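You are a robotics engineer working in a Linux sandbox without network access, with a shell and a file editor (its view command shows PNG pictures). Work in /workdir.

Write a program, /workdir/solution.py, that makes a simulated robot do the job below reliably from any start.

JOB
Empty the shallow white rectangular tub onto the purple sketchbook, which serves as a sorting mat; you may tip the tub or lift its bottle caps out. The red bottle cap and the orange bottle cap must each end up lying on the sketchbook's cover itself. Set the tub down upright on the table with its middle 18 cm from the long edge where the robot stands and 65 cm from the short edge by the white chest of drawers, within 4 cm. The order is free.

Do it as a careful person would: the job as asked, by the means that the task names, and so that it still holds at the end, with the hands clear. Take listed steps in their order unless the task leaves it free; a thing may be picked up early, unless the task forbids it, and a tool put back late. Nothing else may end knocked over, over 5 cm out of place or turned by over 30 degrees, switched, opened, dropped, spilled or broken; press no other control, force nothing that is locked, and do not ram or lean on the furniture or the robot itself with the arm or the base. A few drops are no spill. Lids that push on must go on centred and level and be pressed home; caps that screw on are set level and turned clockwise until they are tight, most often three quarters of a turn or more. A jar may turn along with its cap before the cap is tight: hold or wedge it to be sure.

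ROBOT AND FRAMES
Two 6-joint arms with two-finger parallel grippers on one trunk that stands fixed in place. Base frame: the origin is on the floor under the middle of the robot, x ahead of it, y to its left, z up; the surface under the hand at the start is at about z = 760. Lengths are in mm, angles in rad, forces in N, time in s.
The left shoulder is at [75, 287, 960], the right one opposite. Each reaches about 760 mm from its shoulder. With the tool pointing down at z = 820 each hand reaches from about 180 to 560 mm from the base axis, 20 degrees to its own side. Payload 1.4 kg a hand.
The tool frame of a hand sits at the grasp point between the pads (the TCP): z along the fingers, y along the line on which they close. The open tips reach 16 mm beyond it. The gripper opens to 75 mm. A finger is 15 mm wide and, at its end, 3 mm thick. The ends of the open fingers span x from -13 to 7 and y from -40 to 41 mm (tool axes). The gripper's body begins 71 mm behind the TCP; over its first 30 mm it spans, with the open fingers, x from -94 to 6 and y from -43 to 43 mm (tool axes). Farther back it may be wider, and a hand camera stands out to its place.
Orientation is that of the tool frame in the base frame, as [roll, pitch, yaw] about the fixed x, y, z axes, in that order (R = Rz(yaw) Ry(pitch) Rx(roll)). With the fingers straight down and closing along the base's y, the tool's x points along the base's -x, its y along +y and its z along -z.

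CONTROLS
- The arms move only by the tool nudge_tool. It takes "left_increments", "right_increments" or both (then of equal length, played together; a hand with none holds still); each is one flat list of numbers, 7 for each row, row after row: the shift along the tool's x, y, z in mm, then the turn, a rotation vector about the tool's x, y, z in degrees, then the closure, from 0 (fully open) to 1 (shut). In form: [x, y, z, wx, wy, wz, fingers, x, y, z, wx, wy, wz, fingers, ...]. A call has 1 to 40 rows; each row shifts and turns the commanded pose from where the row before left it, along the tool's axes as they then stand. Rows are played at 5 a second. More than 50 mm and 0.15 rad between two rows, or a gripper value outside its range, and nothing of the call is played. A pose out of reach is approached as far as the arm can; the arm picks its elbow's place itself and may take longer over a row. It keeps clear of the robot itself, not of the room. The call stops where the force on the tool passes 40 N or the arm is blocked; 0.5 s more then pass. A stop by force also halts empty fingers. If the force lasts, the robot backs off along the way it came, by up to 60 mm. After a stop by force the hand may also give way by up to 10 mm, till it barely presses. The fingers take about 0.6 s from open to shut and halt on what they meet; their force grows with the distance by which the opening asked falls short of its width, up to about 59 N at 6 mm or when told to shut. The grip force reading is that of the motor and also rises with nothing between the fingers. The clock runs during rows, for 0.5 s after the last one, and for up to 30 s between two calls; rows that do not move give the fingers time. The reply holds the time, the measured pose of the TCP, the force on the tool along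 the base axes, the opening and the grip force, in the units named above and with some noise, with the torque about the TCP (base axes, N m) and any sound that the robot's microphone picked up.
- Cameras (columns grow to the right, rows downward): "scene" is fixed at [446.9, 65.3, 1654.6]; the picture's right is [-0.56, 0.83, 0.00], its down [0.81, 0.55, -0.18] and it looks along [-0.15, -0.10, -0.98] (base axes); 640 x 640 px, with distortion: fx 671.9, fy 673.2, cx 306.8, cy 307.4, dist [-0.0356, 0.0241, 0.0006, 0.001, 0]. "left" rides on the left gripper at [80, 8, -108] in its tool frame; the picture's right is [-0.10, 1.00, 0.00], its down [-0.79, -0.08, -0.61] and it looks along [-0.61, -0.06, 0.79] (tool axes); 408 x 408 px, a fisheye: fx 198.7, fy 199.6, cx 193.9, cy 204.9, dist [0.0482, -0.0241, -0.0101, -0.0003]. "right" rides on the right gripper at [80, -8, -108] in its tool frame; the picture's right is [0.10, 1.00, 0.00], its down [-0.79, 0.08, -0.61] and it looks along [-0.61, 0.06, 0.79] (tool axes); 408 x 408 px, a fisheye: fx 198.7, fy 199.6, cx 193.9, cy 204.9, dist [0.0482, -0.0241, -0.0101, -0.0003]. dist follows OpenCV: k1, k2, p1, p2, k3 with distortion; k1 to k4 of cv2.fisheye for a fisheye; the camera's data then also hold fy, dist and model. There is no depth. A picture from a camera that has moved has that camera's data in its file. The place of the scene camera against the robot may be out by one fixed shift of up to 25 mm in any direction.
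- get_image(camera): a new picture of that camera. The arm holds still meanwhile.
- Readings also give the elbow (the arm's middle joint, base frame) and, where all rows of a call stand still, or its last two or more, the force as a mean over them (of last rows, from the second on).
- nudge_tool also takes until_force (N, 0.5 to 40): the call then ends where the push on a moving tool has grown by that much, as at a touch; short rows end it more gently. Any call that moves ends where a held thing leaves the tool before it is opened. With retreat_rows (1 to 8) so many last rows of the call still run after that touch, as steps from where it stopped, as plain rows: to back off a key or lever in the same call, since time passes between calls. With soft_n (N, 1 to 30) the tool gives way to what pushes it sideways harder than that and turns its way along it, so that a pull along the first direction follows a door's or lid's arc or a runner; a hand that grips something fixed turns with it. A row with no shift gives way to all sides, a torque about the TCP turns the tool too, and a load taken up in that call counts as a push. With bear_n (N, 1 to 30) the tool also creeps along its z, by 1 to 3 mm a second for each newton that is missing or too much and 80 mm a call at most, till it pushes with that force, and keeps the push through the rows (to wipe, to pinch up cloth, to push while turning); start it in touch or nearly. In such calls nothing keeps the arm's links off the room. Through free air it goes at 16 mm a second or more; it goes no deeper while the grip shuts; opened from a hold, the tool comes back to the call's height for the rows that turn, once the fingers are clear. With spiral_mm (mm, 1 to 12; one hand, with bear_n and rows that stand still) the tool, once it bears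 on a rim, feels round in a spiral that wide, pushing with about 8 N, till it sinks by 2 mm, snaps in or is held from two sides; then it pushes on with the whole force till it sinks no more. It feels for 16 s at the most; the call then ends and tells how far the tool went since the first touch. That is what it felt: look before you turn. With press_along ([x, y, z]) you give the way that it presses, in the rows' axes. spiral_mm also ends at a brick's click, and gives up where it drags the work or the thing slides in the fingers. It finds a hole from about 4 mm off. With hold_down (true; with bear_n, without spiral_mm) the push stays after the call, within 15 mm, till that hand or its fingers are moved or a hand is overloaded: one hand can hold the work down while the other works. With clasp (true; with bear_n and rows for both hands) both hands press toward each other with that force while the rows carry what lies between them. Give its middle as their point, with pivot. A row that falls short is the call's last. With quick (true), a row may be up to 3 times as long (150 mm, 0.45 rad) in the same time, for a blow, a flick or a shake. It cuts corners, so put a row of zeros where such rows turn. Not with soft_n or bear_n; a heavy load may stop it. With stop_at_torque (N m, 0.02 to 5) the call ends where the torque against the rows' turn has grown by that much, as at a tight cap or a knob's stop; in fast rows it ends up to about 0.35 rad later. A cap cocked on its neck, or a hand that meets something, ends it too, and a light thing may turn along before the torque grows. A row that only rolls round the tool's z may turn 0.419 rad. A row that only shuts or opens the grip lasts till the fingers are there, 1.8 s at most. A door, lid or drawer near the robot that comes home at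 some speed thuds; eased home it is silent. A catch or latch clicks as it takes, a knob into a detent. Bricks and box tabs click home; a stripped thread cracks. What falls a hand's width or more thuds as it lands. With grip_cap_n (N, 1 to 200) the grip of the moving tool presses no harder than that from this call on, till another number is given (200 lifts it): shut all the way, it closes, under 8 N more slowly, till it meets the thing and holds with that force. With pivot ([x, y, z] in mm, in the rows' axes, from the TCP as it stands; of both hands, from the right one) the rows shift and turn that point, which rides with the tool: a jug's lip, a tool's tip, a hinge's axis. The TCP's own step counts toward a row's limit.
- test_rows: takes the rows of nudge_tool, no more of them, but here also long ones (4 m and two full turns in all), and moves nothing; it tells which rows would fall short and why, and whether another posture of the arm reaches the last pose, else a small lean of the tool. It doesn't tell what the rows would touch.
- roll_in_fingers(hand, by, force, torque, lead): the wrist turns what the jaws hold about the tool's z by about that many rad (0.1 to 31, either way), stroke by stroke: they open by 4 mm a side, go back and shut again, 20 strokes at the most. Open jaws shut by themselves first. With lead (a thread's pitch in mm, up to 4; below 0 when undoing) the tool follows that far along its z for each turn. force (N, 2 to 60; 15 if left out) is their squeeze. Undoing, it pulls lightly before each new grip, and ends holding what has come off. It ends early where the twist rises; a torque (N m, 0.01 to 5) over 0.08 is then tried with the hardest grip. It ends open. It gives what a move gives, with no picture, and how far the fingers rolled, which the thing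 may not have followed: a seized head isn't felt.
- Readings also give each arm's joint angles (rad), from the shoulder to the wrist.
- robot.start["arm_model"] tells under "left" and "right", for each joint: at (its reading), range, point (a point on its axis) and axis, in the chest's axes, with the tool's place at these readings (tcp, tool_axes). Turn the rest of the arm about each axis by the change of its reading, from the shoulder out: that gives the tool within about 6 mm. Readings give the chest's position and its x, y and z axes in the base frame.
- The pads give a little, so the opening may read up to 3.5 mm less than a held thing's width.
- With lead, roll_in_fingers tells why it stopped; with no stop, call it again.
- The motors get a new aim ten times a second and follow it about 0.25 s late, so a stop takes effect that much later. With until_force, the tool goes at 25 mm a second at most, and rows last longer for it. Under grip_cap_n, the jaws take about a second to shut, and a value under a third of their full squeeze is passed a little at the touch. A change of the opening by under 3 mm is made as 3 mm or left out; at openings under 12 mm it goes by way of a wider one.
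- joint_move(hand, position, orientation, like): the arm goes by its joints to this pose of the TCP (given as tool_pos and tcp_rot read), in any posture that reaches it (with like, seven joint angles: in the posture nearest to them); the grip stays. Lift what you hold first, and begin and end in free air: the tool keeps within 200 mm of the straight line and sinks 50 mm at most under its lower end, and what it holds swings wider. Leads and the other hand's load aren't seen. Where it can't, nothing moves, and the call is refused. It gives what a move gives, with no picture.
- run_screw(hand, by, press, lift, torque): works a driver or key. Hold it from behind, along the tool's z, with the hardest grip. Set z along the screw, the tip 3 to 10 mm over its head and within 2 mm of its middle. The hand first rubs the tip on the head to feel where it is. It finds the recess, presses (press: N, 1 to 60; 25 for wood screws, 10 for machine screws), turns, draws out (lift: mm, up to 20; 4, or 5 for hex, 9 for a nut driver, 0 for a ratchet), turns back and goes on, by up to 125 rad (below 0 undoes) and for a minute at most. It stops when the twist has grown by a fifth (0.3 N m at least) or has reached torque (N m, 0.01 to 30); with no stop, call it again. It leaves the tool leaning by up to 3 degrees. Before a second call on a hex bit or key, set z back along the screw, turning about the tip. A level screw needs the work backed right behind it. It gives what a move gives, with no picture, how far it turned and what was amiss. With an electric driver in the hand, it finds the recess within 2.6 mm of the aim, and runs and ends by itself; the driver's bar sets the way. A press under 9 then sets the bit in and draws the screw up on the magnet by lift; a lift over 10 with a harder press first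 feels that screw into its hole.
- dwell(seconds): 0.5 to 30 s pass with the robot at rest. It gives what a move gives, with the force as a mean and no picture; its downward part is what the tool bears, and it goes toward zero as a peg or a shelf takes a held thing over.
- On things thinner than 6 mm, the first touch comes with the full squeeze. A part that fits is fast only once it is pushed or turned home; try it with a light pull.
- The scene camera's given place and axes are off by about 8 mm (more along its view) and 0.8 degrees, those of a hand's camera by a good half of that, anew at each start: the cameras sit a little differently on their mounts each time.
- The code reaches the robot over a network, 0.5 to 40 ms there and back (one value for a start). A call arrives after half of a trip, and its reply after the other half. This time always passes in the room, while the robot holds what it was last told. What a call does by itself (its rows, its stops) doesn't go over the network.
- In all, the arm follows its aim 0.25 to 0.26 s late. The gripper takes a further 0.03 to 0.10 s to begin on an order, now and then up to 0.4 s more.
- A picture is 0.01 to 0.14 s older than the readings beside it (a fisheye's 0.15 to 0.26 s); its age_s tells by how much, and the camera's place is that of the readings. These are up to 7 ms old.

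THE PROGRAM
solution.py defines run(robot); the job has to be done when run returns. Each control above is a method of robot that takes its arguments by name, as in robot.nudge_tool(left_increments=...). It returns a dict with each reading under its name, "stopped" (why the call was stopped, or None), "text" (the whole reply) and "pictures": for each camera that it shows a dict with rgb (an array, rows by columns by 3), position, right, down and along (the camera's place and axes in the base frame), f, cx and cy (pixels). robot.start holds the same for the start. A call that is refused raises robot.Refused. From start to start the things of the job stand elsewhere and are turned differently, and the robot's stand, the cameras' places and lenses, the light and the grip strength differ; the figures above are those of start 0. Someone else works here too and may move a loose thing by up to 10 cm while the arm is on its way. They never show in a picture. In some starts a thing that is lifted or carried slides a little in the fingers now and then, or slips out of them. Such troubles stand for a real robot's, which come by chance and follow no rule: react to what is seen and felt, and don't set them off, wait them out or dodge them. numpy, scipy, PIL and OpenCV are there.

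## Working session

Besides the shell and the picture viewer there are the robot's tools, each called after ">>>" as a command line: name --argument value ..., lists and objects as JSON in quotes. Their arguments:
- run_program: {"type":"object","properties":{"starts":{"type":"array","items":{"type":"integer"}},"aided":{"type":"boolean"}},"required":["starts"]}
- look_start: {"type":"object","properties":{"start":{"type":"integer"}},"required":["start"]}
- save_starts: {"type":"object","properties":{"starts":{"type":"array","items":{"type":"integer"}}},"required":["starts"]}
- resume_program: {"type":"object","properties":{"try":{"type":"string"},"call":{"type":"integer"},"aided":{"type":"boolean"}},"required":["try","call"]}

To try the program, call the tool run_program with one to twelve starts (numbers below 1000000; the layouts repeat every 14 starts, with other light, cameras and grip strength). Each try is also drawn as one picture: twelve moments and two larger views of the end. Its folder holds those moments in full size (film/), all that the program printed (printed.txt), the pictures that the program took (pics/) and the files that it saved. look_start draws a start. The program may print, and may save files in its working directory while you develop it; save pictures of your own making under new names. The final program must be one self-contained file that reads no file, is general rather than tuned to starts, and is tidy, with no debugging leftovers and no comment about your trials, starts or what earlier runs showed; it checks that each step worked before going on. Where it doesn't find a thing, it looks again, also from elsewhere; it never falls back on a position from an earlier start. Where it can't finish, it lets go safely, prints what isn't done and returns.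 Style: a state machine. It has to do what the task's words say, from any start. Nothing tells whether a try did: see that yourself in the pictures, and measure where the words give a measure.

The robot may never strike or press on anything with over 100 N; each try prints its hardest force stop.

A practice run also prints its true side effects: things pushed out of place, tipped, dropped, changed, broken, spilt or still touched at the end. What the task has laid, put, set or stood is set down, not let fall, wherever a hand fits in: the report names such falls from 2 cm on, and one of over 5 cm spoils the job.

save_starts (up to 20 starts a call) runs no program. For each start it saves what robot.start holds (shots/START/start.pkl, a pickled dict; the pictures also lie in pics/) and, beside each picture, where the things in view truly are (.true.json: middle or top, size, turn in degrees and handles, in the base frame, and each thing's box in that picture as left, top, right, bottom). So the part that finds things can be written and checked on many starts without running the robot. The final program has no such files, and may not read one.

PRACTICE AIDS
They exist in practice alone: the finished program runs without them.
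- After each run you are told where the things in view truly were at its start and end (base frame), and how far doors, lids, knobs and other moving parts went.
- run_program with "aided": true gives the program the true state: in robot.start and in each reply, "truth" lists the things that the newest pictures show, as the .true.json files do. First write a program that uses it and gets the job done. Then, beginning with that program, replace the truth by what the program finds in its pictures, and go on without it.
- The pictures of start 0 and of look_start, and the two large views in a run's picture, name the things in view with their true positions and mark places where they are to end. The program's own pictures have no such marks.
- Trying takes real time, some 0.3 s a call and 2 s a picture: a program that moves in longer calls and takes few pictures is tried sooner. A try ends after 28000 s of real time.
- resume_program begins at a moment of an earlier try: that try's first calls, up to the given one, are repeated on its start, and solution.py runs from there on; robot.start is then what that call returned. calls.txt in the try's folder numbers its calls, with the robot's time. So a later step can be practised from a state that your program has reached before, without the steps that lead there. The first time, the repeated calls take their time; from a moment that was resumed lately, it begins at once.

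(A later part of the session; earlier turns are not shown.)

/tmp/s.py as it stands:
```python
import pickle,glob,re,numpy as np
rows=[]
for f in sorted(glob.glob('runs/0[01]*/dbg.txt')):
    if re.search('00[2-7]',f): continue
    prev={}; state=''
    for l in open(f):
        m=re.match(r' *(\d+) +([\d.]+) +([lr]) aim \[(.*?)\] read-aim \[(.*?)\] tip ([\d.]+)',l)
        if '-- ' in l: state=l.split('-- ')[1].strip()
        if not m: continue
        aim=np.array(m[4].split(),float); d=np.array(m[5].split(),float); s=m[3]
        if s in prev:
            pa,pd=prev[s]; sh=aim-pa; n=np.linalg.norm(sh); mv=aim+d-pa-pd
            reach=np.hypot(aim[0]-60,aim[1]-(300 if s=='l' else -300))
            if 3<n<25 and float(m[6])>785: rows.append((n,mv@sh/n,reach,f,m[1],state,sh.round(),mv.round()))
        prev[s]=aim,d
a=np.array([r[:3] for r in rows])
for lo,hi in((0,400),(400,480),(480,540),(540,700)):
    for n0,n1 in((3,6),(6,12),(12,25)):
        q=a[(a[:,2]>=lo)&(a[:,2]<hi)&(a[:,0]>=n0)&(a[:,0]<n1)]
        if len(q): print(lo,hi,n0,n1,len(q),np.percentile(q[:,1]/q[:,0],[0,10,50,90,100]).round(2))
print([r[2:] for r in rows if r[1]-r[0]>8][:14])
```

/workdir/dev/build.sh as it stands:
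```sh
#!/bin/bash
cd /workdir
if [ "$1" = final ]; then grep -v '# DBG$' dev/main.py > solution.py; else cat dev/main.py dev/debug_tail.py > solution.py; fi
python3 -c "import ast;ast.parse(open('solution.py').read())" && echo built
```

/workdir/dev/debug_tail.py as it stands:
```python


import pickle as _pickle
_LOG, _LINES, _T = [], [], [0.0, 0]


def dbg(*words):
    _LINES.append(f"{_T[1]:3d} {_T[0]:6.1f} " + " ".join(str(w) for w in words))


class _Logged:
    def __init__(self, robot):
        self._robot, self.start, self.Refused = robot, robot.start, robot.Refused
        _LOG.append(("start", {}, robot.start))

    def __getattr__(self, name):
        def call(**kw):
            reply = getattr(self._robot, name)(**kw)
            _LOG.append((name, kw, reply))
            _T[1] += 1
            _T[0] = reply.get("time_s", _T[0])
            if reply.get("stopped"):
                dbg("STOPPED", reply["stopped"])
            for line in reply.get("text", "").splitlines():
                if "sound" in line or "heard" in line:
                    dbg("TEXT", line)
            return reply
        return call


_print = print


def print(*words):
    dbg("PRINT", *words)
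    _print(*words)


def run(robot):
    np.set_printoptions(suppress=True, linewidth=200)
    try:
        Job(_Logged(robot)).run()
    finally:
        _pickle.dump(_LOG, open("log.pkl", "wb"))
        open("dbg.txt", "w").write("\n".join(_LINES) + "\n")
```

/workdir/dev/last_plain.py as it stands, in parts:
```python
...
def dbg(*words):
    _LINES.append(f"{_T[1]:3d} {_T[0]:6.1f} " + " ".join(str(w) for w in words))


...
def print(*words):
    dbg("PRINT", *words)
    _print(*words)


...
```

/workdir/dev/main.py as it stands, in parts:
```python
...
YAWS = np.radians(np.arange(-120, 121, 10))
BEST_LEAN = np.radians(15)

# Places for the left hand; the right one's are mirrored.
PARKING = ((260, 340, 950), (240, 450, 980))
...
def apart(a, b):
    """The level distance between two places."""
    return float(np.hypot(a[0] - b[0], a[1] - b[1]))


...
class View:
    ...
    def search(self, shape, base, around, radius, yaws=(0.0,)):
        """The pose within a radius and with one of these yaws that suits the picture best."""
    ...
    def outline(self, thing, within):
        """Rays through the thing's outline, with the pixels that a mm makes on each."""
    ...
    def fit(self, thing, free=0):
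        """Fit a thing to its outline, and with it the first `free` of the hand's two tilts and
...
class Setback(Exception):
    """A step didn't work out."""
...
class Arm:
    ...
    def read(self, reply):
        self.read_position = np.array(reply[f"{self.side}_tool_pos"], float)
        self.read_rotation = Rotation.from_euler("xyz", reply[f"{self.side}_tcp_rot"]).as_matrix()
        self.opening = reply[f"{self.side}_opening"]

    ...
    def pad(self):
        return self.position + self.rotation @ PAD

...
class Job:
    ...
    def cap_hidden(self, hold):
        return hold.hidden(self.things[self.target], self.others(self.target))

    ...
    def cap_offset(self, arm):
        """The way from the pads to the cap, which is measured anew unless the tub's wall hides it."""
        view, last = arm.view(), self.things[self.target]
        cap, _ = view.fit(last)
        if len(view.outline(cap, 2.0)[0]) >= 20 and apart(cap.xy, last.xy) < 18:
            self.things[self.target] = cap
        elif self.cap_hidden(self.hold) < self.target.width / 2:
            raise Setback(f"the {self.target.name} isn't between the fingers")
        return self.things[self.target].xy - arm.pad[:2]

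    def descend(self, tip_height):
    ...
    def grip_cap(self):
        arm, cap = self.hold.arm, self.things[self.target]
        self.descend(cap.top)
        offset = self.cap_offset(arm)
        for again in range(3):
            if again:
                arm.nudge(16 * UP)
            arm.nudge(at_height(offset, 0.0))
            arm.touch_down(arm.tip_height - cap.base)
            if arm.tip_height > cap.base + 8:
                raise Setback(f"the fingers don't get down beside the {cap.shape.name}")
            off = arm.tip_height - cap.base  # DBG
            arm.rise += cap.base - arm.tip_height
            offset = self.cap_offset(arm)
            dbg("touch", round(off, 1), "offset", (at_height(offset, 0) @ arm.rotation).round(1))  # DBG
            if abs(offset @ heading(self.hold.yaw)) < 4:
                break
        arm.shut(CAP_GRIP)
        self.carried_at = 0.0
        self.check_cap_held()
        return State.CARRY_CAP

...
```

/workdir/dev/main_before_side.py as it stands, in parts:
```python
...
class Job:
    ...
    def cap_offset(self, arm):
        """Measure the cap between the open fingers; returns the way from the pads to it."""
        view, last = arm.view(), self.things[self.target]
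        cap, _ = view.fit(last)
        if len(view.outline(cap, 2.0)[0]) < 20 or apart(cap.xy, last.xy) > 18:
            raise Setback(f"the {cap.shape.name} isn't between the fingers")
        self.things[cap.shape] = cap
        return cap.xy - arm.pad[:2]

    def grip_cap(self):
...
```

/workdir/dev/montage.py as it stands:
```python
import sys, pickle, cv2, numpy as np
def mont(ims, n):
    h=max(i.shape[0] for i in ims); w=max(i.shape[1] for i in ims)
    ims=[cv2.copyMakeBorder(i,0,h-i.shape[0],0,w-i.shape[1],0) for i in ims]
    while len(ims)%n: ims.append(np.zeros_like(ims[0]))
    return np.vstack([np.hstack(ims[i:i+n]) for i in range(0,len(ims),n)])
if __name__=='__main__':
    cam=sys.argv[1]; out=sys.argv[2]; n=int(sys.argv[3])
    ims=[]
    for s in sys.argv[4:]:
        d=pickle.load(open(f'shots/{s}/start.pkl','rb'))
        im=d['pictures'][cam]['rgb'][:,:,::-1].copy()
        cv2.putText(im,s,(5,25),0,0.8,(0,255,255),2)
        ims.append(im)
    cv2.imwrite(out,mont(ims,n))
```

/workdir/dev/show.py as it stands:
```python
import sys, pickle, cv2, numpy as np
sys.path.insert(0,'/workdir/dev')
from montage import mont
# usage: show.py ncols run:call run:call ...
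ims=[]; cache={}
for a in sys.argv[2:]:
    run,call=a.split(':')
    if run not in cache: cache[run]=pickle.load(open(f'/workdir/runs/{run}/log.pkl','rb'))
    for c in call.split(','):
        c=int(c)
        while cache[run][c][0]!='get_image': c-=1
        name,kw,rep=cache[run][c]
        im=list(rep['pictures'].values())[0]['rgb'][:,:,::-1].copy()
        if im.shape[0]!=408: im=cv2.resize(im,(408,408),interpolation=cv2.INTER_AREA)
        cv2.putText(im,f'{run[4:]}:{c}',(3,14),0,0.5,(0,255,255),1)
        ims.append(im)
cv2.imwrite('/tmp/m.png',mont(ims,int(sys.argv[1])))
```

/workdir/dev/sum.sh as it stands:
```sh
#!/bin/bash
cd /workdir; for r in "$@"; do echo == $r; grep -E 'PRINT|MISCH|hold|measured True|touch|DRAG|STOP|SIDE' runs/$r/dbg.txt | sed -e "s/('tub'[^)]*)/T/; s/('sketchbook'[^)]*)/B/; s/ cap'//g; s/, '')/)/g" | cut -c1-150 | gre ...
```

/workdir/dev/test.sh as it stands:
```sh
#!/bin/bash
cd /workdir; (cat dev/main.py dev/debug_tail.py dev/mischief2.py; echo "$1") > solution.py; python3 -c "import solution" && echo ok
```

```bash
cd /workdir && dev/sum.sh 019_start8 019_start12; for r in 019_start8 019_start12; do grep -B26 -A8 "PRINT GRIP_CAP" runs/$r/dbg.txt | cut -c1-170; done
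```

```text
== 019_start8
 12    9.4 PRINT the tub's place is at [ 458. -198.]
 19   17.2    hold right [376.  27.] 89 15 34.0
 22   24.9    measured True [T, ('red, [416.4, 61.2], 0, 762.0), ('orange, [422.8, 2.2], 0, 762.0)] [-2.1 -0.1  0. ] -4.0
 44   52.6    measured True [T] [-1.2  0.9  0. ] -0.7
 46   57.2    hold right [ 447. -164.] 20 29 48
 49   64.5    measured True [T, ('red, [449.5, -165.4], 0, 762.0), ('orange, [455.9, -222.1], 0, 762.0)] [-2.7  0.6  0. ] -2.6
 59   74.3 touch 0.1 offset [ 3.  -0.1 -1.8]
 65   85.0    measured True [B] [-2.8 -0.1  0. ] -2.7
 69   90.0 laid red cap [560.  27. 784.] touch 3.6 margin 42.0
 74   97.5    hold right [ 463. -216.] -10 35 49
 76  103.2    measured True [T, ('orange, [462.2, -214.9], 0, 762.0)] [-1.9  1.5  0. ] -3.0
 86  113.3 touch -0.3 offset [ 5.3 -0.8 -3.9]
 93  119.5 touch 0.0 offset [-2.7  0.8  2. ]
 94  123.5 PRINT GRIP_CAP: the orange cap isn't in the fingers
 99  130.0    hold right [ 483. -217.] 60 35 49
102  137.7    measured True [T, ('orange, [477.8, -224.1], 0, 762.0)] [-2.3  0.9  0. ] -1.5
112  148.0 touch 1.0 offset [ 5.9 -0.3 -4.3]
119  154.2 touch -0.4 offset [ 1.8  0.9 -1.4]
126  167.8    measured True [B, ('red, [568.5, 31.7], 0, 773.0)] [-4.9  2.2  0. ] -2.0
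129  171.8 laid orange cap [556.  89. 787.] touch 6.6 margin 41.0
134  179.7    hold right [ 473. -268.] -3 15 34.0
137  185.0    measured True [T] [-1.2  0.6  0. ] -1.9
159  209.2    measured True [T] [-1.1  0.8  0. ] -2.3
161  211.9 PRINT done: both caps lie on the sketchbook, the tub stands 4 mm from its place
== 019_start12
 16   11.7 PRINT the tub's place is at [ 407. -207.]
 22   18.1    hold right [327.  32.] 90 15 34.0
 25   26.3    measured True [T, ('red, [365.9, 72.3], 0, 762.0), ('orange, [380.8, 13.9], 0, 762.0)] [-2.8  1.9  0. ] -0.9
 46   52.3    measured True [T] [-1.6  3.2  0. ] -0.1
 48   57.0    hold right [ 395. -175.] 100 35 48
 51   66.6    measured True [T, ('red, [399.0, -184.0], 0, 762.0), ('orange, [413.8, -242.5], 0, 762.0)] [-1.8  4.8  0. ] -0.4
 61   76.3 touch 0.6 offset [ 6.  -0.4 -4.3]
 68   82.5 touch 0.2 offset [ 1.8  1.1 -1.3]
 74   94.1    measured True [B] [0.3 3.3 0. ] -1.2
 77   98.2 laid red cap [582.  54. 787.] touch 6.4 margin 53.0
 82  106.4    hold right [ 416. -240.] -10 29 49
 85  112.9    measured True [T, ('orange, [405.7, -244.1], 0, 762.0)] [2.1 0.8 0. ] -1.9
 95  123.0 touch 0.1 offset [ 7.   0.7 -4.2]
102  129.1 touch -0.1 offset [-2.1 -0.3  1.2]
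103  133.7 PRINT GRIP_CAP: the orange cap isn't in the fingers
108  139.5    hold right [ 420. -249.] -80 29 55
111  147.4    measured True [T, ('orange, [416.5, -243.4], 0, 762.0)] [-0.8 -1.5  0. ] 2.0
122  158.4 touch 1.2 offset [ 1.3 -2.  -0.8]
128  170.8    measured True [B] [-0.5  2.5  0. ] 0.8
130  172.2    measured True [B] [0.4 5.4 0. ] 0.8
133  175.7    measured True [B] [0.  2.9 0. ] 0.8
136  180.2 laid orange cap [563.  25. 787.] touch 6.9 margin 28.0
141  188.2 PRINT done: both caps lie on the sketchbook, the tub stands 15 mm from its place
 72   93.8        r aim [555.3  24.  843.8] read-aim [ 0.  -1.1 -3.5] tip 820.3 open 46.2 F [-2.5, -1.8, -0.8]
 72   93.8 -- SURVEY
 73   97.5        r aim [ 260.  -340.   952.7] read-aim [ 0.8  0.7 -0.9] tip 933.1 open 46.2 F [5.1, -0.8, 1.6]
 74   97.5    measured False [('tub', [463.1, -184.9], 89, 760.0, ''), ('sketchbook', [619.7, 61.9], 4, 760.0, ''), ('red cap', [570.3, 29.8], 0, 773.0, ''), ('orange cap
 74   97.5 -- APPROACH_CAP
 74   97.5    hold right [ 463. -216.] -10 35 49
 75  103.2        r aim [ 456.  -214.5  837.8] read-aim [-3.5 -0.6  0.7] tip 818.7 open 46.2 F [-3.6, -0.3, 0.3]
 76  103.2    measured True [('tub', [466.5, -183.5], 87, 760.0, ''), ('orange cap', [462.2, -214.9], 0, 762.0, '')] [-1.9  1.5  0. ] -3.0
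 76  103.2 -- GRIP_CAP
 77  105.0        r aim [ 455.4 -213.7  830.1] read-aim [1.7 1.6 5.2] tip 815.2 open 46.2 F [-0.7, -1.3, 1.9]
 78  106.9        r aim [ 453.8 -215.3  821. ] read-aim [0.9 1.6 4.4] tip 805.3 open 46.2 F [0.6, 0.1, 1.8]
 79  108.0        r aim [ 455.4 -213.7  799.1] read-aim [1.4 1.6 5.1] tip 784.1 open 46.2 F [1.1, 0.4, 2.3]
 81  109.0        r aim [ 450.7 -215.1  799.1] read-aim [-0.8  1.1 -0.3] tip 778.6 open 46.2 F [1.0, -0.8, 0.3]
 82  110.5        r aim [ 450.7 -215.1  778.2] read-aim [1.4 1.6 3.9] tip 762.0 open 46.2 F [-0.9, -0.5, 1.8]
 83  111.5        r aim [ 450.7 -215.1  774.2] read-aim [3.9 2.2 7.2] tip 761.3 open 46.2 F [-0.9, -0.7, 3.4]
 84  112.4        r aim [ 450.7 -215.1  770.2] read-aim [ 7.6  3.  11. ] tip 761.2 open 46.2 F [-2.0, -0.7, 5.3]
 85  113.3        r aim [ 450.7 -215.1  776.2] read-aim [7.5 2.5 5.5] tip 761.7 open 46.2 F [0.6, 0.1, 0.9]
 86  113.3 touch -0.3 offset [ 5.3 -0.8 -3.9]
 87  114.5        r aim [ 450.7 -215.1  792.2] read-aim [-2.8 -0.5 -4.8] tip 767.6 open 46.2 F [1.0, 0.1, -1.7]
 88  115.4        r aim [ 444.1 -214.7  792.2] read-aim [-0.5 -0.1 -3.1] tip 769.3 open 46.2 F [4.2, 0.3, -2.4]
 89  116.8        r aim [ 444.1 -214.7  777.8] read-aim [1.4 0.6 4.3] tip 762.3 open 46.2 F [1.1, -0.4, 2.2]
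 90  117.7        r aim [ 444.1 -214.7  773.8] read-aim [4.3 1.5 7.5] tip 761.5 open 46.2 F [-0.2, -0.9, 2.8]
 91  118.6        r aim [ 444.1 -214.7  769.8] read-aim [ 7.9  1.8 11.4] tip 761.5 open 46.2 F [-1.7, 0.1, 4.8]
 92  119.5        r aim [ 444.1 -214.7  776.2] read-aim [8.1 1.7 5.5] tip 762.0 open 46.2 F [1.0, 0.2, 1.6]
 93  119.5 touch 0.0 offset [-2.7  0.8  2. ]
 94  123.5        r aim [ 444.1 -214.7  776.2] read-aim [7.1 2.5 5.5] tip 762.0 open 0.0 F [0.7, -0.5, 1.1]
 94  123.5 PRINT GRIP_CAP: the orange cap isn't in the fingers
 94  123.5 -- LET_GO
 95  124.7        r aim [ 444.1 -214.7  776.2] read-aim [6.6 1.7 5.5] tip 762.0 open 16.0 F [-0.3, -0.3, 1.1]
 96  126.4        r aim [ 450.7 -213.   834.7] read-aim [-4.2 -1.3 -6.9] tip 807.9 open 16.0 F [-0.6, -0.4, -2.5]
 97  127.7        r aim [ 450.7 -213.   841.8] read-aim [-3.4 -1.2 -5.9] tip 816.0 open 16.0 F [-1.3, -0.2, -2.6]
 98  130.0        r aim [ 260.  -340.   952.7] read-aim [-2.1  1.9 -4.3] tip 929.8 open 16.0 F [0.5, 1.3, -2.8]
 98  130.0 -- SURVEY
 99  130.0    measured False [('tub', [475.2, -189.7], 88, 760.0, ''), ('sketchbook', [623.1, 63.3], 4, 760.0, ''), ('red cap', [573.7, 31.3], 0, 773.0, ''), ('orange cap
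 99  130.0 -- APPROACH_CAP
 80  102.5 -- SURVEY
 81  106.4        r aim [ 260.  -340.   951.2] read-aim [ 3.3  1.1 -1.2] tip 932.8 open 45.7 F [1.8, 0.1, 0.0]
 82  106.4    measured False [('tub', [418.7, -209.4], 91, 760.0, ''), ('sketchbook', [606.9, 113.5], 91, 760.0, ''), ('red cap', [601.4, 66.8], 0, 773.0, ''), ('orange c
 82  106.4 -- APPROACH_CAP
 82  106.4    hold right [ 416. -240.] -10 29 49
 83  112.0        r aim [ 410.5 -239.1  836.6] read-aim [ 1.3 -0.5  4.3] tip 822.3 open 45.7 F [0.7, -0.5, 2.3]
 84  112.9        r aim [ 410.5 -239.1  836.6] read-aim [ 1.1 -0.6  3.8] tip 821.8 open 48.7 F [-0.4, -1.0, 0.9]
 85  112.9    measured True [('tub', [408.6, -213.5], 95, 760.0, ''), ('orange cap', [405.7, -244.1], 0, 762.0, '')] [2.1 0.8 0. ] -1.9
 85  112.9 -- GRIP_CAP
 86  114.8        r aim [ 399.9 -243.1  829.3] read-aim [4.5 0.3 3.5] tip 813.5 open 48.7 F [-1.2, -0.8, 1.1]
 87  116.7        r aim [ 395.5 -243.4  821.8] read-aim [2.3 0.7 3.2] tip 805.7 open 48.7 F [0.2, -1.4, 1.2]
 88  117.8        r aim [ 399.9 -243.1  798.3] read-aim [2.1 1.8 2.6] tip 781.6 open 48.7 F [0.1, 0.0, 1.8]
 90  118.7        r aim [ 394.  -243.4  798.3] read-aim [-1.   0.2 -3.1] tip 775.9 open 48.7 F [2.0, -0.4, -1.2]
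 91  120.2        r aim [ 394.  -243.4  777.3] read-aim [2.3 1.5 4.3] tip 762.3 open 48.7 F [-0.1, -0.1, 2.7]
 92  121.2        r aim [ 394.  -243.4  773.3] read-aim [5.8 1.8 7.8] tip 761.9 open 48.7 F [-0.1, -0.6, 4.7]
 93  122.1        r aim [ 394.  -243.4  769.3] read-aim [ 8.6  1.6 11.7] tip 761.8 open 48.7 F [-1.8, -1.2, 7.5]
 94  123.0        r aim [ 394.  -243.4  776. ] read-aim [8.5 1.9 5.3] tip 762.1 open 48.7 F [0.1, -0.6, 1.3]
 95  123.0 touch 0.1 offset [ 7.   0.7 -4.2]
 96  124.1        r aim [ 394.  -243.4  792. ] read-aim [-3.7 -1.4 -4.6] tip 768.0 open 48.7 F [0.3, -0.5, -2.6]
 97  125.0        r aim [ 386.1 -241.4  792. ] read-aim [ 0.3  0.5 -1.9] tip 770.7 open 48.7 F [3.3, -0.2, -1.9]
 98  126.3        r aim [ 386.1 -241.4  777.4] read-aim [3.4 1.4 4. ] tip 762.1 open 48.7 F [0.4, 0.6, 2.8]
 99  127.3        r aim [ 386.1 -241.4  773.4] read-aim [6.2 1.9 7.8] tip 761.9 open 48.7 F [-2.6, -1.7, 4.4]
100  128.2        r aim [ 386.1 -241.4  769.4] read-aim [ 9.3  2.  11.3] tip 761.4 open 48.7 F [-1.9, -0.8, 7.0]
101  129.1        r aim [ 386.1 -241.4  775.7] read-aim [9.5 1.8 5.5] tip 761.9 open 48.7 F [0.6, 0.1, 2.8]
102  129.1 touch -0.1 offset [-2.1 -0.3  1.2]
103  133.7        r aim [ 386.1 -241.4  775.7] read-aim [8.  1.2 5.8] tip 762.3 open 0.0 F [0.3, -0.6, 1.8]
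103  133.7 PRINT GRIP_CAP: the orange cap isn't in the fingers
103  133.7 -- LET_GO
104  134.8        r aim [ 386.1 -241.4  775.7] read-aim [7.7 1.  5.8] tip 762.3 open 16.0 F [-0.7, -0.4, 2.4]
105  136.5        r aim [ 393.8 -240.4  834.2] read-aim [-2.5 -1.4 -6.3] tip 808.6 open 16.0 F [1.1, 0.6, -2.7]
106  137.6        r aim [ 393.8 -240.4  840.6] read-aim [-2.3 -1.3 -5. ] tip 816.3 open 16.0 F [-0.1, -1.0, -1.7]
107  139.5        r aim [ 260.  -340.   951.9] read-aim [ 0.5  0.8 -4.6] tip 929.5 open 16.0 F [1.4, 1.9, -1.4]
107  139.5 -- SURVEY
108  139.5    measured False [('tub', [418.7, -204.6], 89, 760.0, ''), ('sketchbook', [596.8, 109.4], 91, 760.0, ''), ('red cap', [591.4, 62.6], 0, 773.0, ''), ('orange c
108  139.5 -- APPROACH_CAP
```

```bash
cd /workdir && python3 dev/show.py 4 019_start8:76,80,86,93 019_start12:85,89,95,102
```

```text
(no output)
```

View /tmp/m.png

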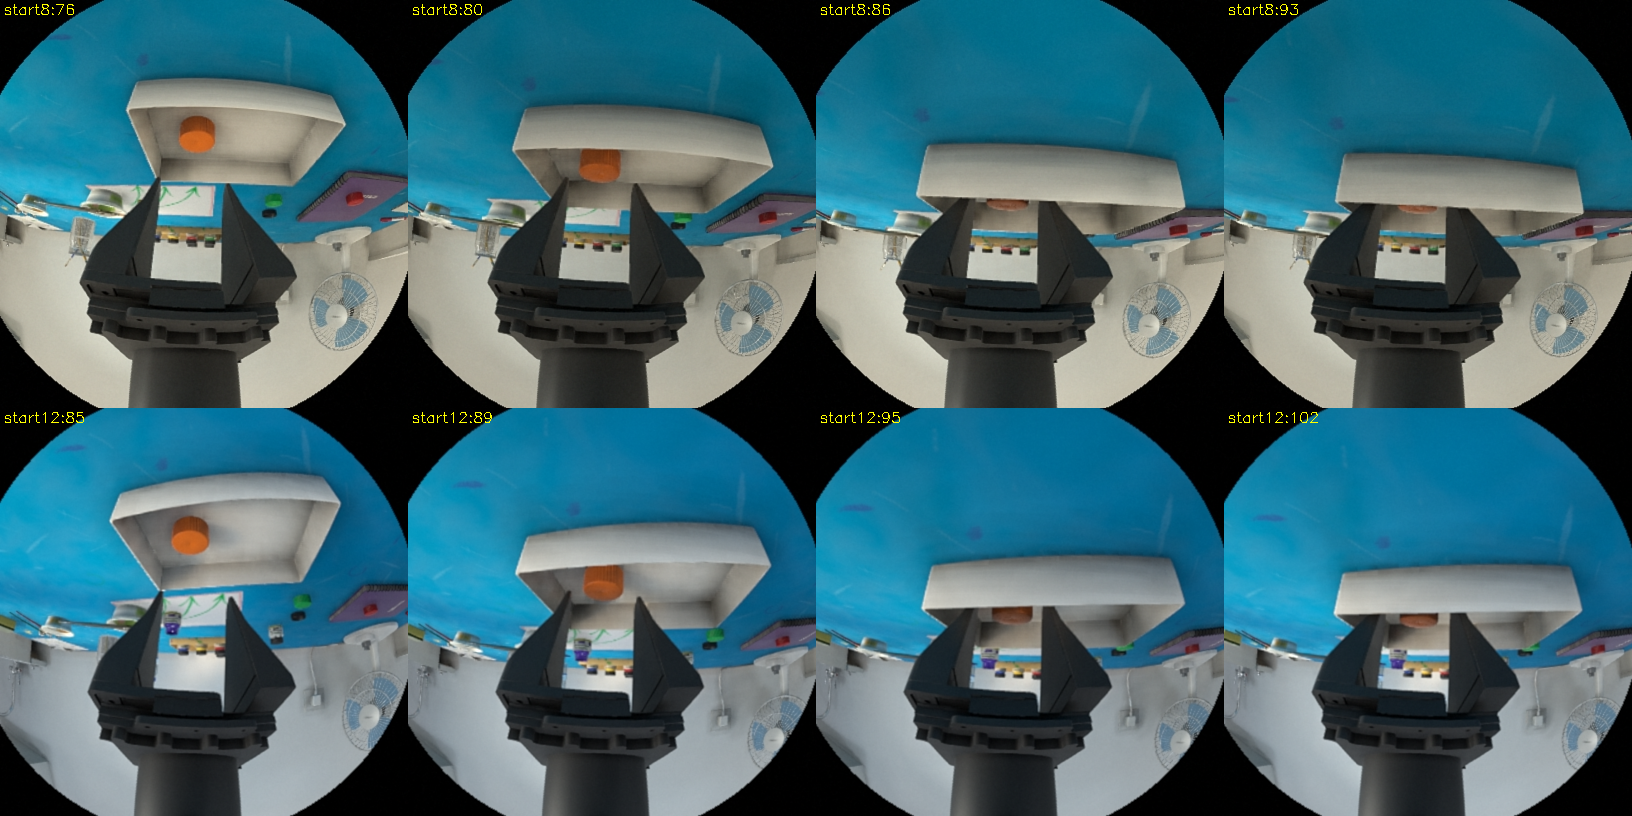

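```bash
cd /workdir && cat > /tmp/g.py <<'EOF'
import glob,re,sys,collections
out=collections.defaultdict(list)
for f in sorted(glob.glob('runs/*/dbg.txt')):
    n=int(f[5:8])
    if n<int(sys.argv[1]): continue
    cur=None
    for l in open(f):
        m=re.search(r'hold (\w+) \[.*\] (-?\d+) (\d+) (\S+)',l)
        if m: hold=(m[1],int(m[3]))
        if '-- GRIP_CAP' in l: cur=[]; continue
        m=re.search(r'touch (\S+) offset \[ *(\S+) +(\S+)',l)
        if m and cur is not None: cur.append(float(m[2]))
        if cur is not None and ('-- ' in l):
            out[hold].append((cur,'' if 'CARRY_CAP' in l else 'FAIL',f[5:8])); cur=None
for k in sorted(out):
    print(k,len(out[k]),' '.join('/'.join(map(str,c))+(('!'+r) if x else '') for c,x,r in out[k]))
EOF
python3 /tmp/g.py 8
```

```text
('left', 0) 1 -0.6
('left', 8) 6 2.1 2.1 1.2 0.2 0.6 1.3
('left', 15) 79 3.7/-0.1 1.4 2.8/0.3 0.8 1.1 0.5 -0.1 1.9 1.7 2.9/1.5 2.2 2.4 2.8 1.0 1.6 0.2 0.5 1.6 2.2 1.9 4.9/1.7!009 4.4/0.9!009 !009 2.1 1.3 2.9/1.6 1.7 1.7 -6.4/7.3/-1.6 0.5 -2.3 3.1/-0.7/1.1 0.8 0.1 0.4 1.0 1.3 1.5 0.1 1.2 -2.3 1.5 1.8 0.8 -0.1 -1.1 2.5 0.1 2.2 -0.2 -0.1 -0.4 -0.9 2.7 1.0 2.5 1.5 0.5 2.5 2.1 0.8 1.0 2.2 1.7 1.8 -0.2 0.1 3.1/2.8/-0.0 -0.1 -1.2 0.2 1.6 0.7 -0.3 2.3 3.9/5.3/0.1 2.6 2.5 0.0
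('left', 22) 19 1.5 2.5 1.9 3.5/1.2 3.2!009 4.3/-0.2 0.8 1.1 3.4/-1.8/0.5 0.6 0.5 !013 0.9 4.1/1.1 -0.8/-3.9/-4.8 1.8 1.7 -0.7 0.6
('left', 29) 11 2.2 -1.5 -1.1 6.2/0.9 0.7 1.5 7.4/-3.0/-3.5 5.1/0.7 3.0 4.5/5.2/2.2 0.8
('left', 35) 19 !011 !011 !011 !011 !011 7.2/1.7 7.4/-4.9/-5.2 3.8!013 3.7/1.5 !018 !018 !018 !018 !018 !018 !018 !018 !018 1.3
('right', 15) 1 0.6
('right', 22) 4 2.2 !011 6.2/-0.2 -4.3/3.0/1.7
('right', 29) 6 1.1 3.0/0.6 !013 7.0/-2.1!019 1.3 3.0
('right', 35) 8 14.2!011 !011 !011 !011 5.2/1.7/0.1!013 6.0/1.8 5.3/-2.7!019 5.9/1.8
```

```bash
cd /workdir && python3 - <<'EOF'
p='dev/main.py'; s=open(p).read()
def rep(a,b):
    global s
    assert s.count(a)==1,(s.count(a),a)
    s=s.replace(a,b)
rep('''        """The way from the pads to the cap, which is measured anew unless the tub's wall hides it."""
        view, last = arm.view(), self.things[self.target]
        cap, _ = view.fit(last)
        if len(view.outline(cap, 2.0)[0]) >= 20 and apart(cap.xy, last.xy) < 18:
            self.things[self.target] = cap
        elif self.cap_hidden(self.hold) < self.target.width / 2:
            raise Setback(f"the {self.target.name} isn't between the fingers")
        return self.things[self.target].xy - arm.pad[:2]
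''','''        """Measure the cap between the open fingers; returns the way from the pads to it."""
        view, last = arm.view(), self.things[self.target]
        cap, _ = view.fit(last)
        if len(view.outline(cap, 2.0)[0]) < 20 or apart(cap.xy, last.xy) > 18:
            raise Setback(f"the {cap.shape.name} isn't between the fingers")
        self.things[cap.shape] = cap
        return cap.xy - arm.pad[:2]
''')
rep('''            arm.rise += cap.base - arm.tip_height
            offset = self.cap_offset(arm)
''','''            arm.rise += cap.base - arm.tip_height
            if self.hold.lean > LOW_CAMERA_LEAN or self.cap_hidden(self.hold) > 0.8 * cap.shape.width:
                dbg("touch", round(off, 1), "blind")  # DBG
                break
            offset = self.cap_offset(arm)
''')
rep('''BEST_LEAN = np.radians(15)
''','''BEST_LEAN = np.radians(15)
LOW_CAMERA_LEAN = np.radians(25)    # beyond it a lowered hand sees a cap too flatly to place it
''')
open(p,'w').write(s)
EOF
dev/test.sh 'TUB_FIRST=True'
```

```text
ok
```

>>> run_program --starts '[8,12,2,5]' --aided true

```text
start 8: the program ran to its end; ended at 165 s after 121 calls; force stops 0; side effects: none; picture: runs/020_start8/film.png
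truly, at the start (base frame, mm): bottle cap middle [420.0, 60.0, 768.0], turned -90.0 degrees; sketchbook middle [616.0, 54.0, 766.0], turned 94.0 degrees; bottle cap middle [430.0, 0.0, 770.0], turned -90.0 degrees; cap tub middle [430.0, 30.0, 775.0], turned -90.0 degrees; craft table top [680.0, -300.0, 760.0], turned -90.0 degrees; bottle cap middle [620.0, -100.0, 766.0], turned -90.0 degrees; violet paint jar middle [655.0, -317.0, 779.0], turned -98.0 degrees; paint jar lid middle [690.0, -85.0, 765.0], turned -70.0 degrees; grass painting middle [661.0, -301.0, 760.0], its own corners [[587.0, -197.0, 760.0], [590.0, -408.0, 760.0], [738.0, -405.0, 760.0], [737.0, -195.0, 760.0]], 100% lying open; wide flat paintbrush middle [613.0, -421.0, 794.0], turned 66.0 degrees; mixing cup middle [633.0, -387.0, 775.0], turned -90.0 degrees; paint jar lid middle [765.0, -115.0, 794.0], turned -80.0 degrees; postcard-size canvas board middle [615.0, 325.0, 762.0], turned -95.0 degrees; white paint jar middle [765.0, -115.0, 779.0], turned -80.0 degrees
truly, at the end (base frame, mm): bottle cap middle [567.0, 26.0, 779.0], turned -78.0 degrees; sketchbook middle [616.0, 54.0, 766.0], turned 94.0 degrees; bottle cap middle [569.0, 90.0, 781.0], turned -52.0 degrees; cap tub middle [456.0, -200.0, 775.0], turned -90.0 degrees; craft table top [680.0, -300.0, 760.0], turned -90.0 degrees; wide flat paintbrush middle [613.0, -421.0, 794.0], turned 66.0 degrees; postcard-size canvas board middle [615.0, 325.0, 762.0], turned -95.0 degrees; mixing cup middle [633.0, -387.0, 775.0], turned -90.0 degrees; violet paint jar middle [655.0, -317.0, 779.0], turned -98.0 degrees; grass painting middle [661.0, -301.0, 760.0], its own corners [[587.0, -197.0, 760.0], [590.0, -408.0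, 760.0], [738.0, -405.0, 760.0], [737.0, -195.0, 760.0]], 100% lying open
truly, parts that move: desk fan speed dial turns from 0 (shut) to 120 (open) degrees: 0 at the start, 0 to 0 on the way, 0 at the end
the tub's place is at [ 458. -198.]
done: both caps lie on the sketchbook, the tub stands 2 mm from its place

start 12: the program ran to its end; ended at 140 s after 99 calls; force stops 0; side effects: none; picture: runs/020_start12/film.png
truly, at the start (base frame, mm): bottle cap middle [370.0, 60.0, 768.0], turned -90.0 degrees; sketchbook middle [597.0, 101.0, 766.0], turned 1.0 degrees; bottle cap middle [380.0, 0.0, 770.0], turned -90.0 degrees; cap tub middle [380.0, 30.0, 775.0], turned -90.0 degrees; craft table top [630.0, -300.0, 760.0], turned -90.0 degrees; bottle cap middle [570.0, -100.0, 766.0], turned -90.0 degrees; postcard-size canvas board middle [565.0, 325.0, 762.0], turned -95.0 degrees; paint jar lid middle [640.0, -85.0, 765.0], turned -70.0 degrees; violet paint jar middle [605.0, -317.0, 779.0], turned -98.0 degrees; grass painting middle [611.0, -301.0, 760.0], its own corners [[537.0, -197.0, 760.0], [540.0, -408.0, 760.0], [688.0, -405.0, 760.0], [687.0, -195.0, 760.0]], 100% lying open; wide flat paintbrush middle [563.0, -421.0, 794.0], turned 66.0 degrees; mixing cup middle [583.0, -387.0, 775.0], turned -90.0 degrees; paint jar lid middle [715.0, -115.0, 794.0], turned -80.0 degrees
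truly, at the end (base frame, mm): bottle cap middle [587.0, 51.0, 779.0], turned -161.0 degrees; sketchbook middle [597.0, 101.0, 766.0], turned 1.0 degrees; bottle cap middle [558.0, 26.0, 781.0], turned -48.0 degrees; cap tub middle [423.0, -212.0, 775.0], turned -91.0 degrees; craft table top [630.0, -300.0, 760.0], turned -90.0 degrees; wide flat paintbrush middle [563.0, -421.0, 794.0], turned 66.0 degrees; postcard-size canvas board middle [565.0, 325.0, 762.0], turned -95.0 degrees; mixing cup middle [583.0, -387.0, 775.0], turned -90.0 degrees; violet paint jar middle [605.0, -317.0, 779.0], turned -98.0 degrees; grass painting middle [611.0, -301.0, 760.0], its own corners [[537.0, -197.0, 760.0], [540.0, -408.0, 760.0], [688.0, -405.0, 760.0], [687.0, -195.0, 760.0]], 100% lying open; bottle cap middle [570.0, -100.0, 766.0], turned -90.0 degrees; pen drawer middle [454.0, 80.0, 656.0], slid to 0.0 (shut 0.0, open 320.0); sketch pen middle [670.0, 346.0, 765.0], turned 5.0 degrees
truly, parts that move: pen drawer slides from 0 (shut) to 320 (open) mm: 0 at the start, 0 to 0 on the way, 0 at the end; desk fan speed dial turns from 0 (shut) to 120 (open) degrees: 0 at the start, 0 to 0 on the way, 0 at the end
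the tub's place is at [ 407. -207.]
done: both caps lie on the sketchbook, the tub stands 14 mm from its place

start 2: the program ran to its end; ended at 173 s after 129 calls; force stops 0; side effects: none; picture: runs/020_start2/film.png
truly, at the start (base frame, mm): bottle cap middle [320.0, 160.0, 768.0], turned -90.0 degrees; sketchbook middle [523.0, 185.0, 766.0], turned 164.0 degrees; bottle cap middle [330.0, 100.0, 770.0], turned -90.0 degrees; cap tub middle [330.0, 130.0, 775.0], turned -90.0 degrees; craft table top [580.0, -200.0, 760.0], turned -90.0 degrees; bottle cap middle [520.0, 0.0, 766.0], turned -90.0 degrees; violet paint jar middle [555.0, -217.0, 779.0], turned -98.0 degrees; paint jar lid middle [590.0, 15.0, 765.0], turned -70.0 degrees; postcard-size canvas board middle [515.0, 425.0, 762.0], turned -95.0 degrees; grass painting middle [561.0, -200.0, 760.0], its own corners [[487.0, -97.0, 760.0], [490.0, -308.0, 760.0], [638.0, -304.0, 760.0], [637.0, -95.0, 760.0]], 100% lying open; wide flat paintbrush middle [513.0, -321.0, 794.0], turned 66.0 degrees; mixing cup middle [533.0, -287.0, 775.0], turned -90.0 degrees; paint jar lid middle [665.0, -15.0, 794.0], turned -80.0 degrees; white paint jar middle [665.0, -15.0, 779.0], turned -80.0 degrees; pen cap middle [625.0, 393.0, 766.0], turned 5.0 degrees
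truly, at the end (base frame, mm): bottle cap middle [490.0, 168.0, 779.0], turned -61.0 degrees; sketchbook middle [523.0, 185.0, 766.0], turned 164.0 degrees; bottle cap middle [511.0, 248.0, 781.0], turned -20.0 degrees; cap tub middle [358.0, -101.0, 775.0], turned -91.0 degrees; craft table top [580.0, -200.0, 760.0], turned -90.0 degrees; wide flat paintbrush middle [513.0, -321.0, 794.0], turned 66.0 degrees; postcard-size canvas board middle [515.0, 425.0, 762.0], turned -95.0 degrees; mixing cup middle [533.0, -287.0, 775.0], turned -90.0 degrees; violet paint jar middle [555.0, -217.0, 779.0], turned -98.0 degrees; grass painting middle [561.0, -200.0, 760.0], its own corners [[487.0, -97.0, 760.0], [490.0, -308.0, 760.0], [638.0, -304.0, 760.0], [637.0, -95.0, 760.0]], 100% lying open; spare mixing cup middle [560.0, -505.0, 775.0], turned -50.0 degrees; pen cap middle [625.0, 393.0, 766.0], turned 5.0 degrees; sketch pen middle [620.0, 446.0, 765.0], turned 5.0 degrees; round paintbrush middle [572.0, -600.0, 771.0], turned 0.0 degrees
truly, parts that move: desk fan speed dial turns from 0 (shut) to 120 (open) degrees: 0 at the start, 0 to 0 on the way, 0 at the end
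the tub's place is at [ 354. -106.]
done: both caps lie on the sketchbook, the tub stands 3 mm from its place

start 5: the program ran to its end; ended at 165 s after 108 calls; force stops 0; side effects: none; picture: runs/020_start5/film.png
truly, at the start (base frame, mm): bottle cap middle [420.0, 110.0, 768.0], turned -90.0 degrees; sketchbook middle [603.0, 106.0, 766.0], turned -177.0 degrees; bottle cap middle [430.0, 50.0, 770.0], turned -90.0 degrees; cap tub middle [430.0, 80.0, 775.0], turned -90.0 degrees; craft table top [680.0, -250.0, 760.0], turned -90.0 degrees; bottle cap middle [620.0, -50.0, 766.0], turned -90.0 degrees; postcard-size canvas board middle [615.0, 375.0, 762.0], turned -95.0 degrees; violet paint jar middle [655.0, -267.0, 779.0], turned -98.0 degrees; paint jar lid middle [690.0, -35.0, 765.0], turned -70.0 degrees; grass painting middle [661.0, -250.0, 760.0], its own corners [[587.0, -147.0, 760.0], [590.0, -358.0, 760.0], [738.0, -354.0, 760.0], [737.0, -145.0, 760.0]], 100% lying open; wide flat paintbrush middle [613.0, -371.0, 794.0], turned 66.0 degrees; pen cap middle [725.0, 343.0, 766.0], turned 5.0 degrees; mixing cup middle [633.0, -337.0, 775.0], turned -90.0 degrees
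truly, at the end (base frame, mm): bottle cap middle [576.0, 32.0, 779.0], turned -78.0 degrees; sketchbook middle [603.0, 106.0, 766.0], turned -177.0 degrees; bottle cap middle [578.0, 162.0, 781.0], turned -55.0 degrees; cap tub middle [461.0, -139.0, 775.0], turned -91.0 degrees; craft table top [680.0, -250.0, 760.0], turned -90.0 degrees; wide flat paintbrush middle [613.0, -371.0, 794.0], turned 66.0 degrees; postcard-size canvas board middle [615.0, 375.0, 762.0], turned -95.0 degrees; mixing cup middle [633.0, -337.0, 775.0], turned -90.0 degrees; pen drawer middle [504.0, 130.0, 656.0], slid to 0.0 (shut 0.0, open 320.0); violet paint jar middle [655.0, -267.0, 779.0], turned -98.0 degrees
truly, parts that move: desk fan speed dial turns from 0 (shut) to 120 (open) degrees: 0 at the start, 0 to 0 on the way, 0 at the end; desk fan vanes turns from 0 (shut) to 180 (open) degrees: 0 at the start, 0 to 0 on the way, 0 at the end; pen drawer slides from 0 (shut) to 320 (open) mm: 0 at the start, 0 to 0 on the way, 0 at the end
the tub's place is at [ 458. -145.]
done: both caps lie on the sketchbook, the tub stands 2 mm from its place
```

```bash
cd /workdir && sed -i "s#runs/0\[01\]\*/dbg.txt#runs/02*/dbg.txt#" /tmp/s.py && python3 /tmp/s.py | cut -c1-1500; cat > /tmp/h.py <<'EOF'
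import glob,re,sys
for f in sorted(glob.glob(sys.argv[1])):
    st='';out=[]
    for l in open(f):
        if '-- ' in l:
            st=l.split('-- ')[1].strip()
            if st in('CARRY_CAP','CARRY_TUB'): out.append(st[6:]+':')
        m=re.search(r'tip ([\d.]+)',l)
        if m and st=='CARRY_CAP': out.append(str(round(float(m[1]))))
        if 'laying' in l: out.append('|')
        if ' held ' in l: out.append(l.split()[-1])
        m=re.search(r'laid .* touch (\S+) margin (\S+)',l)
        if m: out.append(f'[{m[1]} m{m[2]}]')
    print(f[5:-8],' '.join(out))
EOF
python3 /tmp/h.py 'runs/02*/dbg.txt'; grep -A22 -m1 "CARRY_CAP" runs/020_start8/dbg.txt | cut -c1-170
```

```text
0 400 3 6 12 [0.53 0.79 1.02 1.18 1.28]
0 400 6 12 18 [0.28 0.44 0.81 1.13 1.19]
0 400 12 25 2 [0.69 0.69 0.71 0.73 0.73]
400 480 3 6 5 [0.64 0.64 0.65 0.73 0.76]
400 480 6 12 21 [0.47 0.81 0.96 1.14 1.17]
400 480 12 25 2 [0.62 0.66 0.82 0.98 1.02]
480 540 3 6 2 [0.84 0.89 1.09 1.29 1.34]
480 540 6 12 6 [0.69 0.84 1.05 1.76 2.06]
480 540 12 25 3 [0.9  0.95 1.14 1.36 1.42]
540 700 3 6 6 [0.2  0.49 1.   1.66 2.27]
540 700 6 12 3 [0.67 0.77 1.19 1.21 1.22]
540 700 12 25 3 [0.67 0.73 0.99 1.13 1.16]
[(np.float64(503.19365059587153), 'runs/020_start5/dbg.txt', '24', 'GRIP_TUB', array([1., 5., 6.]), array([ 3.,  9., 15.]))]
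020_start12 TUB: 19.6 12.8 CAP: 800 808 | 812 807 [9.0 m54.0] CAP: 801 806 | 811 807 [4.1 m28.0]
020_start2 TUB: 17.3 15.3 CAP: 798 806 | 809 [0.3 m52.0] CAP: 795 807 | 811 808 [-0.3 m41.0] TUB: 17.3 15.8
020_start5 TUB: 18.3 11.1 CAP: 799 807 | 814 810 [3.2 m35.0] CAP: 796 809 | 803 806 [-3.5 m51.0]
020_start8 TUB: 18.5 19.5 CAP: 799 807 | 811 809 [3.8 m44.0] CAP: 800 806 | 811 811 [5.9 m40.0] TUB: 20.0 14.3
 59   76.7 -- CARRY_CAP
 60   78.4        r aim [ 445.7 -164.   827. ] read-aim [-4.5 -1.7 -7.6] tip 799.3 open 29.4 F [-0.1, -0.7, -3.7]
 61   79.7        r aim [ 445.7 -164.   834.7] read-aim [-4.5 -1.7 -7.9] tip 806.7 open 29.4 F [-0.8, -0.3, -2.0]
 61   79.7    laying True [558.  26.] 33 29
 62   83.3        r aim [553.2  23.1 827.1] read-aim [ 2.1 -1.9  4. ] tip 811.0 open 29.4 F [-0.4, -1.4, 0.0]
 63   84.8        r aim [551.1  25.1 823. ] read-aim [ 1.7 -0.2  6.4] tip 809.3 open 29.4 F [0.0, -0.5, 1.2]
 64   84.8    measured True [('sketchbook', [612.8, 61.8], 2, 760.0, '')] [-2.6 -0.1  0. ] -2.7
 64   84.8 -- LAY_CAP
 65   87.1        r aim [551.1  25.1 789. ] read-aim [2.2 0.4 8.3] tip 777.3 open 29.4 F [1.9, 1.4, 1.7]
 66   88.0        r aim [551.1  25.1 785. ] read-aim [ 3.6  1.6 11.4] tip 776.4 open 29.4 F [2.7, 0.3, 3.5]
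 67   89.0        r aim [551.1  25.1 791.4] read-aim [3.5 1.6 5.4] tip 776.8 open 29.4 F [2.2, -0.1, 1.4]
 67   89.0 laid red cap [560.  30. 784.] touch 3.8 margin 44.0
 68   90.1        r aim [551.1  25.1 791.4] read-aim [3.8 1.1 5.4] tip 776.8 open 46.4 F [-1.4, -2.2, 2.2]
 69   91.6        r aim [554.9  26.2 838. ] read-aim [ 0.1 -0.8 -3.9] tip 814.0 open 46.4 F [-1.4, -0.9, -1.2]
 70   92.8        r aim [554.9  26.2 842. ] read-aim [-0.2 -1.3 -3.7] tip 818.2 open 46.4 F [1.2, 1.2, -0.2]
 70   92.8 -- SURVEY
 71   96.5        r aim [ 260.  -340.   952.7] read-aim [ 1.2 -0.1 -0.9] tip 933.1 open 46.4 F [0.6, 0.4, 0.8]
 72   96.5    measured False [('tub', [465.6, -197.4], 90, 760.0, ''), ('sketchbook', [619.8, 62.6], 4, 760.0, ''), ('red cap', [569.0, 32.1], 0, 773.0, ''), ('orange cap
 72   96.5 -- APPROACH_CAP
 72   96.5    hold right [ 464. -226.] 0 35 49
 73  102.2        r aim [ 457.5 -225.7  837.8] read-aim [-0.7 -1.4  2.3] tip 820.3 open 46.4 F [-3.8, -1.2, 0.5]
 74  102.2    measured True [('tub', [468.5, -197.0], 88, 760.0, ''), ('orange cap', [462.8, -226.2], 0, 762.0, '')] [-2.   1.4  0. ] -2.8
 74  102.2 -- GRIP_CAP
```

```bash
cd /workdir && dev/build.sh
```

```text
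built
```

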